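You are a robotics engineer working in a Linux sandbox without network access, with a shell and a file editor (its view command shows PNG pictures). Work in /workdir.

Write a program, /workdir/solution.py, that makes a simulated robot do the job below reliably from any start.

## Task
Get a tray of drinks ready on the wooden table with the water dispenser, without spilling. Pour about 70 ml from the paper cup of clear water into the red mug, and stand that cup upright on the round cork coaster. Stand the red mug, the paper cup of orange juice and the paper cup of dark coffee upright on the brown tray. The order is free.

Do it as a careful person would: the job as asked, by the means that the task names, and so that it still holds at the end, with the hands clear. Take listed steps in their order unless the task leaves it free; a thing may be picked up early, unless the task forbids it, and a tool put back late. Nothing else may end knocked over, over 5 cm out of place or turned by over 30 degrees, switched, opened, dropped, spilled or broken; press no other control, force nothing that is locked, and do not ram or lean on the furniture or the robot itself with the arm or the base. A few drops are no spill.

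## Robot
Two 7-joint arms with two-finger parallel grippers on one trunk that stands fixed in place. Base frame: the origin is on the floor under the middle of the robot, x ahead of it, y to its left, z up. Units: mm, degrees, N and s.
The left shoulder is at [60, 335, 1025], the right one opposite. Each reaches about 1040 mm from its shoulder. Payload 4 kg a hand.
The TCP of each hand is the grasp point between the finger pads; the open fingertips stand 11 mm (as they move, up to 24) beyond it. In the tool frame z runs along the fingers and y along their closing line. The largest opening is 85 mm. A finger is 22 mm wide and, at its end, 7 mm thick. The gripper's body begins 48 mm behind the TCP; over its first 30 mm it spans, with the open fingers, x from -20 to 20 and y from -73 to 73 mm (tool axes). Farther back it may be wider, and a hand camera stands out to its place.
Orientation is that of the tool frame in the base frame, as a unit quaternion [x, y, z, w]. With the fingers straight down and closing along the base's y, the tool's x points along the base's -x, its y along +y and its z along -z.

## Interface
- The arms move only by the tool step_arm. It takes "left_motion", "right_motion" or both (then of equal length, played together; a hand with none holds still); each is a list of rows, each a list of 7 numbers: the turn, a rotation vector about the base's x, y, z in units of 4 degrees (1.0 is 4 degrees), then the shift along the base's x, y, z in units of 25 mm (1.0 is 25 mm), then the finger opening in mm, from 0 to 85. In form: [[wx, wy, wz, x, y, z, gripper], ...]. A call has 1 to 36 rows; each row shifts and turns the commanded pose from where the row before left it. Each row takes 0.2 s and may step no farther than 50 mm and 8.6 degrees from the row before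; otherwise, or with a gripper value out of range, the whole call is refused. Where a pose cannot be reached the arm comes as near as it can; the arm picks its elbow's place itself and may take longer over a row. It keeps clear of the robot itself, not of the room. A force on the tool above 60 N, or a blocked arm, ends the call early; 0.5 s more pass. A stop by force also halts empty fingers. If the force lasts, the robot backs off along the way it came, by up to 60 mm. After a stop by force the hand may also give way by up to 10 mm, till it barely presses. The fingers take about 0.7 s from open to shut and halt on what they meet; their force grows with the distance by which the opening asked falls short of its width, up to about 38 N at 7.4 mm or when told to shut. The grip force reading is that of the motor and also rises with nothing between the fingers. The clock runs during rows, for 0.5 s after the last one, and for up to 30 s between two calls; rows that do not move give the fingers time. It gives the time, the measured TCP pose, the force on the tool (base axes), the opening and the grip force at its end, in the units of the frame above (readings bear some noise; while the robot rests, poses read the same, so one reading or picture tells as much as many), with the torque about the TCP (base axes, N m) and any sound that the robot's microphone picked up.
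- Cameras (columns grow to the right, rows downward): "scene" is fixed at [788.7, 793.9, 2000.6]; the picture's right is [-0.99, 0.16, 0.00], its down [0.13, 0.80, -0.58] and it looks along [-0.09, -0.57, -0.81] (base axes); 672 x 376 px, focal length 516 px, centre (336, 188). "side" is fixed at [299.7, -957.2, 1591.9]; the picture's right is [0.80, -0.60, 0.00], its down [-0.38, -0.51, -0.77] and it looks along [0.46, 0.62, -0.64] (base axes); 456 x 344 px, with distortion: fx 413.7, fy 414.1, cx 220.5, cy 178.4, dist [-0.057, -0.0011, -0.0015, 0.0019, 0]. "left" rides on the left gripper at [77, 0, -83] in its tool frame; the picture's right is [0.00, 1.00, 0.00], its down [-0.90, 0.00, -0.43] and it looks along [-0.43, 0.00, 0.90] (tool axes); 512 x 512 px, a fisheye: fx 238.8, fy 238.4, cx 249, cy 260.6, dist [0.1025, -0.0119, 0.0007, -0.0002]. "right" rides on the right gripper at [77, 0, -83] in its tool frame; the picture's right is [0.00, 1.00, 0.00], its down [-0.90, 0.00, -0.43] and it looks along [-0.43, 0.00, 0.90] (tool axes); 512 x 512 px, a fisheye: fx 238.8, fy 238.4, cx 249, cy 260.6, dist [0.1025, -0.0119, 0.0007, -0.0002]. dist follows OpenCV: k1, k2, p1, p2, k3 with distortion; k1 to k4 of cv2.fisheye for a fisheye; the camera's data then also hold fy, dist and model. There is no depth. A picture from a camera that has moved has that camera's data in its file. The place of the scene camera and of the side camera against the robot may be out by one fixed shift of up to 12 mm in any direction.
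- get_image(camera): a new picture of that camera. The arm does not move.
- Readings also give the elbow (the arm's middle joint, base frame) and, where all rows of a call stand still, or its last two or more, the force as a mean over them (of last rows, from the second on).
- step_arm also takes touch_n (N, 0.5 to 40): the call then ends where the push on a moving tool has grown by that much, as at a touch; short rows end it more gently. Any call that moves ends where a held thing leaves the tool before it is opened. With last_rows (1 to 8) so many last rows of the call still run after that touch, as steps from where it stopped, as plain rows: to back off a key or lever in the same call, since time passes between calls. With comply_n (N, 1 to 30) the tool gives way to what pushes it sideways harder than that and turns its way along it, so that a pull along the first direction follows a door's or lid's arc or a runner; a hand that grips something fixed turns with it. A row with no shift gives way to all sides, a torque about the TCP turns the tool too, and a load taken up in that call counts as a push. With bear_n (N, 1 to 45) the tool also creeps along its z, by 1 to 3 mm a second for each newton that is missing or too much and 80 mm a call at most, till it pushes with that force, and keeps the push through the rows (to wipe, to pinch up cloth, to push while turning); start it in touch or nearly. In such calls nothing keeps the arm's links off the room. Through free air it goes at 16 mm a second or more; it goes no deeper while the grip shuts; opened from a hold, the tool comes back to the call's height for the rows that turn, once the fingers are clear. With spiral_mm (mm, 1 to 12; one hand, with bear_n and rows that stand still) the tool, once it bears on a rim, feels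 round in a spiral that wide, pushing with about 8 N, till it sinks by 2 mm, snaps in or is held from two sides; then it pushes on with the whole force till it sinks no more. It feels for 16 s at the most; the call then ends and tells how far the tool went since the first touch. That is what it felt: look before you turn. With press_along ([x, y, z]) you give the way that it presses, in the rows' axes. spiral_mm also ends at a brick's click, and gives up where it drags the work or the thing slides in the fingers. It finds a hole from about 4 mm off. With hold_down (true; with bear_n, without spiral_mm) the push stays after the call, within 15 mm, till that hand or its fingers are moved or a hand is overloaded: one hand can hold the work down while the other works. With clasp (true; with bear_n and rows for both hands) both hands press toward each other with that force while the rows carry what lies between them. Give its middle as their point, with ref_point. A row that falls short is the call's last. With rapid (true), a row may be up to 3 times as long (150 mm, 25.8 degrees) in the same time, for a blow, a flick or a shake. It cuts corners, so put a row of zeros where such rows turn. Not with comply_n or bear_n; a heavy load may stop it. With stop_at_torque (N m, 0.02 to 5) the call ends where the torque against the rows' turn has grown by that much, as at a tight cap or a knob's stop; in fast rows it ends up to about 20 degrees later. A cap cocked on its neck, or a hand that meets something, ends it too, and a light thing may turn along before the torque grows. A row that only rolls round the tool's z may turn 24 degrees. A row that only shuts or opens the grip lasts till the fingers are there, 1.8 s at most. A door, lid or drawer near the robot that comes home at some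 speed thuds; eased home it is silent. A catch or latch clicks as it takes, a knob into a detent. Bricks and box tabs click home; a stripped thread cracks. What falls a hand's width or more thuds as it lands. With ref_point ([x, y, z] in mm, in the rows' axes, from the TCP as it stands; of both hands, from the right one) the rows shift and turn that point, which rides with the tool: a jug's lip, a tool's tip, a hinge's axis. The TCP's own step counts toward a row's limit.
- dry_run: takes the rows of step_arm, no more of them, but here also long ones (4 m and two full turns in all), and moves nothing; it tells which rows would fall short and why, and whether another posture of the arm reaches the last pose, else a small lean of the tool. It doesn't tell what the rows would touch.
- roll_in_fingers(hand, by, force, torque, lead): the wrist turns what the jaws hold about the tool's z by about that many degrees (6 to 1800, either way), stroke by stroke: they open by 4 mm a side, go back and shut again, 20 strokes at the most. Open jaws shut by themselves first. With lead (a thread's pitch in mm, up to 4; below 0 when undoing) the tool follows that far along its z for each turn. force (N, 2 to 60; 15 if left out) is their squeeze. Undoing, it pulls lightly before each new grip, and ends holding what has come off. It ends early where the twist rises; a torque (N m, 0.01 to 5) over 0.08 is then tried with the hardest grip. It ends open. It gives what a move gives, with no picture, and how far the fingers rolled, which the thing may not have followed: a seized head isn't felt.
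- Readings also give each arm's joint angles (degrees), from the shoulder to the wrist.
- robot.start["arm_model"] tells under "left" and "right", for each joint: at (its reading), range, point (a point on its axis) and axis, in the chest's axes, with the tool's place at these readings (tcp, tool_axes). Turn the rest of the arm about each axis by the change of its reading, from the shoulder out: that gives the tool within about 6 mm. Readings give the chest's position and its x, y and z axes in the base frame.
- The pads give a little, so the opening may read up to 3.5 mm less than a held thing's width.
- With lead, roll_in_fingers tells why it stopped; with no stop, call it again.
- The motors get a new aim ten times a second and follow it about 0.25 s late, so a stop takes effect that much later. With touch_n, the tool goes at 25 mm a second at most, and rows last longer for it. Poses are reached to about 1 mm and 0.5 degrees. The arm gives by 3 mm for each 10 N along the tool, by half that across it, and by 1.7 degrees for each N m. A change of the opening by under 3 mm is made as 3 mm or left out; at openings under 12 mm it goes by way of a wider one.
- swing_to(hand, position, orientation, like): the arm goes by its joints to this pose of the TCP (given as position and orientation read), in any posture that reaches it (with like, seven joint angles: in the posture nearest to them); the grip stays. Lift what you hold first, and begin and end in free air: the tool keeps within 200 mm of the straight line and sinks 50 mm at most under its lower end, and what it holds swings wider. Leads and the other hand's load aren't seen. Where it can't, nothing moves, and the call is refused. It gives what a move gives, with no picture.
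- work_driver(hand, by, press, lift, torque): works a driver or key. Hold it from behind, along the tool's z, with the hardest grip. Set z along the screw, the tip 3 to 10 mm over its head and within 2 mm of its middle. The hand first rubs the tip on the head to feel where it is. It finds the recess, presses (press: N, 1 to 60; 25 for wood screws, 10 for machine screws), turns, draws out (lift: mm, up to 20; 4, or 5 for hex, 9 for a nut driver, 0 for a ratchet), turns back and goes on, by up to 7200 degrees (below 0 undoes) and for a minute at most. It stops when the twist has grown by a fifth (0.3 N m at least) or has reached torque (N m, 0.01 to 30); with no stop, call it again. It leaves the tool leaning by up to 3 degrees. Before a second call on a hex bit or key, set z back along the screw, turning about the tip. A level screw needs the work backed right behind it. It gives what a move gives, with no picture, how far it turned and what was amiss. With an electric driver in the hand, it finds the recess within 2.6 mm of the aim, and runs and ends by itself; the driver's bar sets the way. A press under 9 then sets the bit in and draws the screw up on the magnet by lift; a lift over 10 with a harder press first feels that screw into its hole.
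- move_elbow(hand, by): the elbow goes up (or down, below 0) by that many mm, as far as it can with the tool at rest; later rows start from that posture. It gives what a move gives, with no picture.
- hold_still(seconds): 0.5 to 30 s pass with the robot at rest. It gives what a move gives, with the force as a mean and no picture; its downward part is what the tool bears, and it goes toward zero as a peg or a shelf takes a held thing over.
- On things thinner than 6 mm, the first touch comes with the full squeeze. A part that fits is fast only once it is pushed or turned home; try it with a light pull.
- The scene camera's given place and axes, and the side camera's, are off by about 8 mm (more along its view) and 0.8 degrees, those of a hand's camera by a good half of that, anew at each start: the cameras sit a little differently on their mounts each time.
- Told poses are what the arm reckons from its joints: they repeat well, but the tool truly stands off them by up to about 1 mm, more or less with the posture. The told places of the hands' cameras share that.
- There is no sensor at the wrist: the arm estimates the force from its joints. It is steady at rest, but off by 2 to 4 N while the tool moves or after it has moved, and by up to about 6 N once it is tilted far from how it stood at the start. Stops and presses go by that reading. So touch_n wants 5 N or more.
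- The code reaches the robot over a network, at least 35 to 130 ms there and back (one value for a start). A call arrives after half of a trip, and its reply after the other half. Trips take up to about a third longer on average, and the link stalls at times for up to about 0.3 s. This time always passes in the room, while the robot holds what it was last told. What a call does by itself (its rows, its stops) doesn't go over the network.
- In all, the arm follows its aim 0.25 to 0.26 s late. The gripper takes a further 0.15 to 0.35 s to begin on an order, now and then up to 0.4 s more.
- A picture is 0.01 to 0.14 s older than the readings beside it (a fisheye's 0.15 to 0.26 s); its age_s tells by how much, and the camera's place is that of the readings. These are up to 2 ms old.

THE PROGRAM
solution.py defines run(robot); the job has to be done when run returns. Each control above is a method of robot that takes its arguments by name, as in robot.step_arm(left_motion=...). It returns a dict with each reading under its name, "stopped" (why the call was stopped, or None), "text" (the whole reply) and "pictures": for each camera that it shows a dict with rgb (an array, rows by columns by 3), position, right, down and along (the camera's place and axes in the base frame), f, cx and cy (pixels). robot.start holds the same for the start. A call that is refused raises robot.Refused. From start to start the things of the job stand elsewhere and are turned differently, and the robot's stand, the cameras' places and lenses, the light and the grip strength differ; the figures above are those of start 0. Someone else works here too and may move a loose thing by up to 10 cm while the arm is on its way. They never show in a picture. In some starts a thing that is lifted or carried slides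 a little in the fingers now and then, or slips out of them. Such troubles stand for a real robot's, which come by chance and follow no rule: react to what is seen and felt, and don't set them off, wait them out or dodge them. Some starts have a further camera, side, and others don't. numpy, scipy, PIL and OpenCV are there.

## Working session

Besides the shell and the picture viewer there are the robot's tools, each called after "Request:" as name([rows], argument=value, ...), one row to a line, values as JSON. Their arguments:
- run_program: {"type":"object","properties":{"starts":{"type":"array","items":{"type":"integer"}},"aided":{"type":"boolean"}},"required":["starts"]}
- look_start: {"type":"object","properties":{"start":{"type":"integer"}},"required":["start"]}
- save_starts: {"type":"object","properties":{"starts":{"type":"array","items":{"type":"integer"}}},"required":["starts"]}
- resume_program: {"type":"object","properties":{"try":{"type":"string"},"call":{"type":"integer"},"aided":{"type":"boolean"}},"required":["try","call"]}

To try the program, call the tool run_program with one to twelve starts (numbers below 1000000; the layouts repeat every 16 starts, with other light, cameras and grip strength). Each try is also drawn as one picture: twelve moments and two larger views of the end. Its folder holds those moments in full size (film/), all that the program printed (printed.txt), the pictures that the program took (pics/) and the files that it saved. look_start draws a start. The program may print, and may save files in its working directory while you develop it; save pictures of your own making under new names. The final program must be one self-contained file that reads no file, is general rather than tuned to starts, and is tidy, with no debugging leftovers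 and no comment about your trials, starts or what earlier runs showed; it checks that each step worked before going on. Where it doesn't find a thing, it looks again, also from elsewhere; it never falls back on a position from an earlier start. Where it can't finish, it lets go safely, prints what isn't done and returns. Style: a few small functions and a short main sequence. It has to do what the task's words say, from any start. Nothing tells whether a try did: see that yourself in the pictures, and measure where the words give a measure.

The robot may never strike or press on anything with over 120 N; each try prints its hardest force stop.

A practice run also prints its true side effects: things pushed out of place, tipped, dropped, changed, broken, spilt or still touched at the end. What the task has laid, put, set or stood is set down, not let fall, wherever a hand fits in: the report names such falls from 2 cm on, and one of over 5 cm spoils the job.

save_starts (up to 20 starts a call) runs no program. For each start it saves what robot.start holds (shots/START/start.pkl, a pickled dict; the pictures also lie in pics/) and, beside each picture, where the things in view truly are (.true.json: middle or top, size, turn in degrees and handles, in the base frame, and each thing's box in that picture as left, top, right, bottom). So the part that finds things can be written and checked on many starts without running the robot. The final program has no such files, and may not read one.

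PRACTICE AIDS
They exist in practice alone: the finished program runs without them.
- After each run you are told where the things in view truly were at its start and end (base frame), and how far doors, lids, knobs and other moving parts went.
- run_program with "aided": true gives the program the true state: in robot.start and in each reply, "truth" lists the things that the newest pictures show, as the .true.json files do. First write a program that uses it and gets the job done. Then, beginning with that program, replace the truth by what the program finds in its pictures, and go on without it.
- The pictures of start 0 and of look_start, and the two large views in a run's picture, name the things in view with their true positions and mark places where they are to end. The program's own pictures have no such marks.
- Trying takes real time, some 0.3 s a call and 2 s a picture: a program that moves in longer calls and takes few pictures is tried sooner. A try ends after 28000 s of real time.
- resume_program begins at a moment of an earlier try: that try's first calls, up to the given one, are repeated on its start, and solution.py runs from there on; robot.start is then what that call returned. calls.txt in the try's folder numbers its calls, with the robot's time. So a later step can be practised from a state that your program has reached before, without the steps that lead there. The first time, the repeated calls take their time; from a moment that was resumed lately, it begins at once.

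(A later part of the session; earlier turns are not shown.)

View /workdir/dev/ends.png

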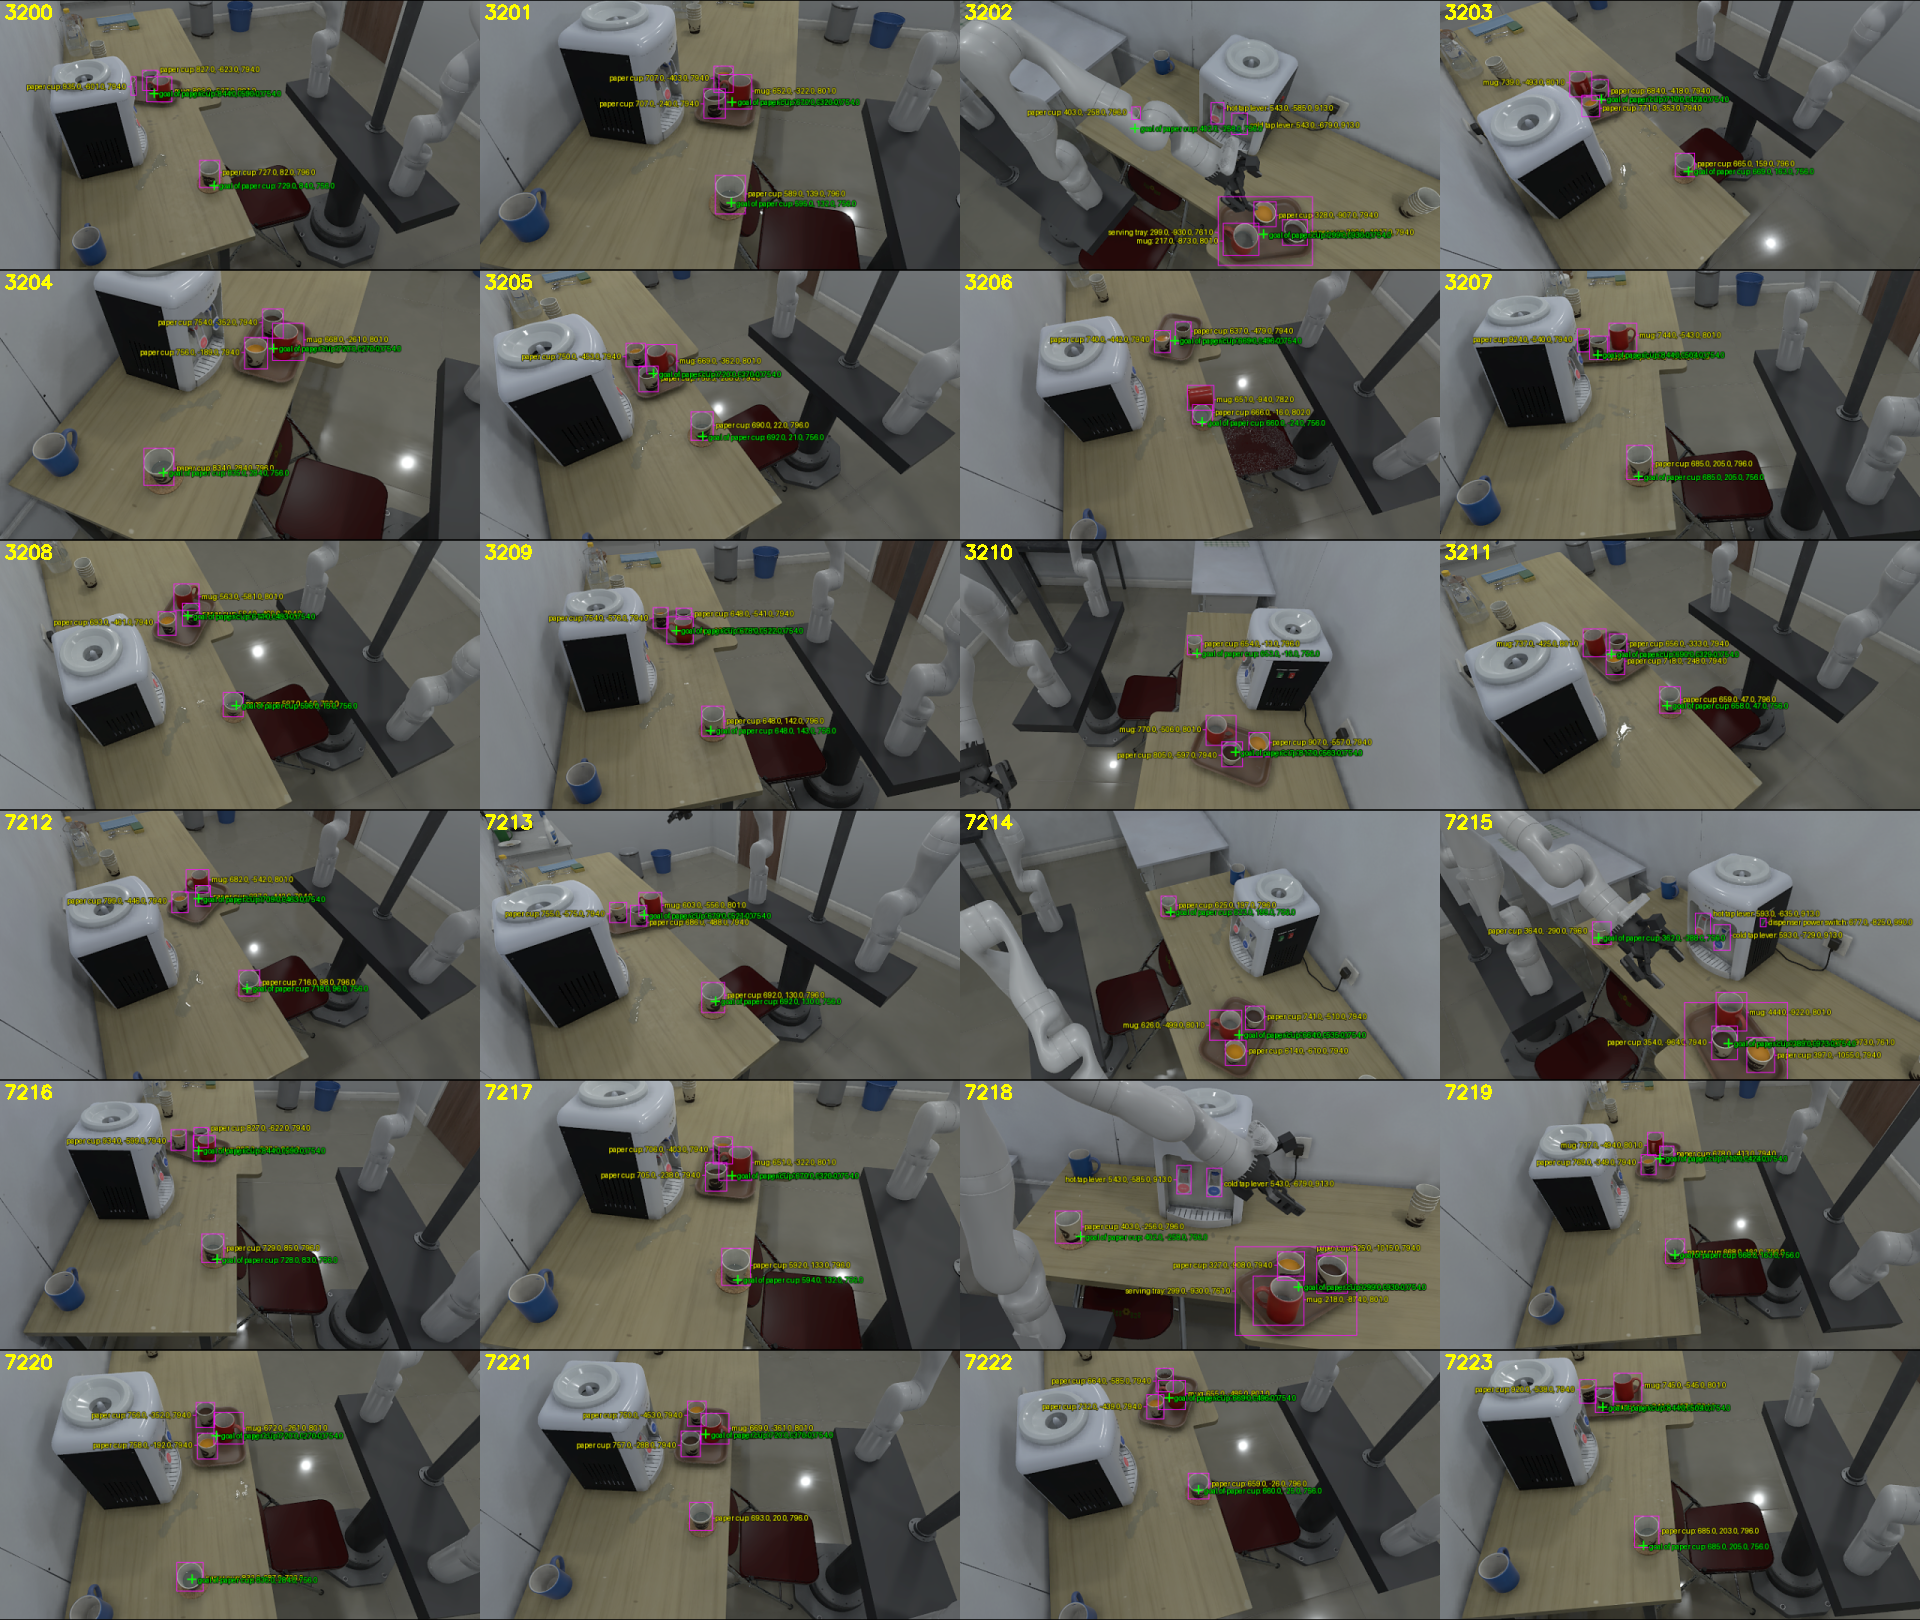

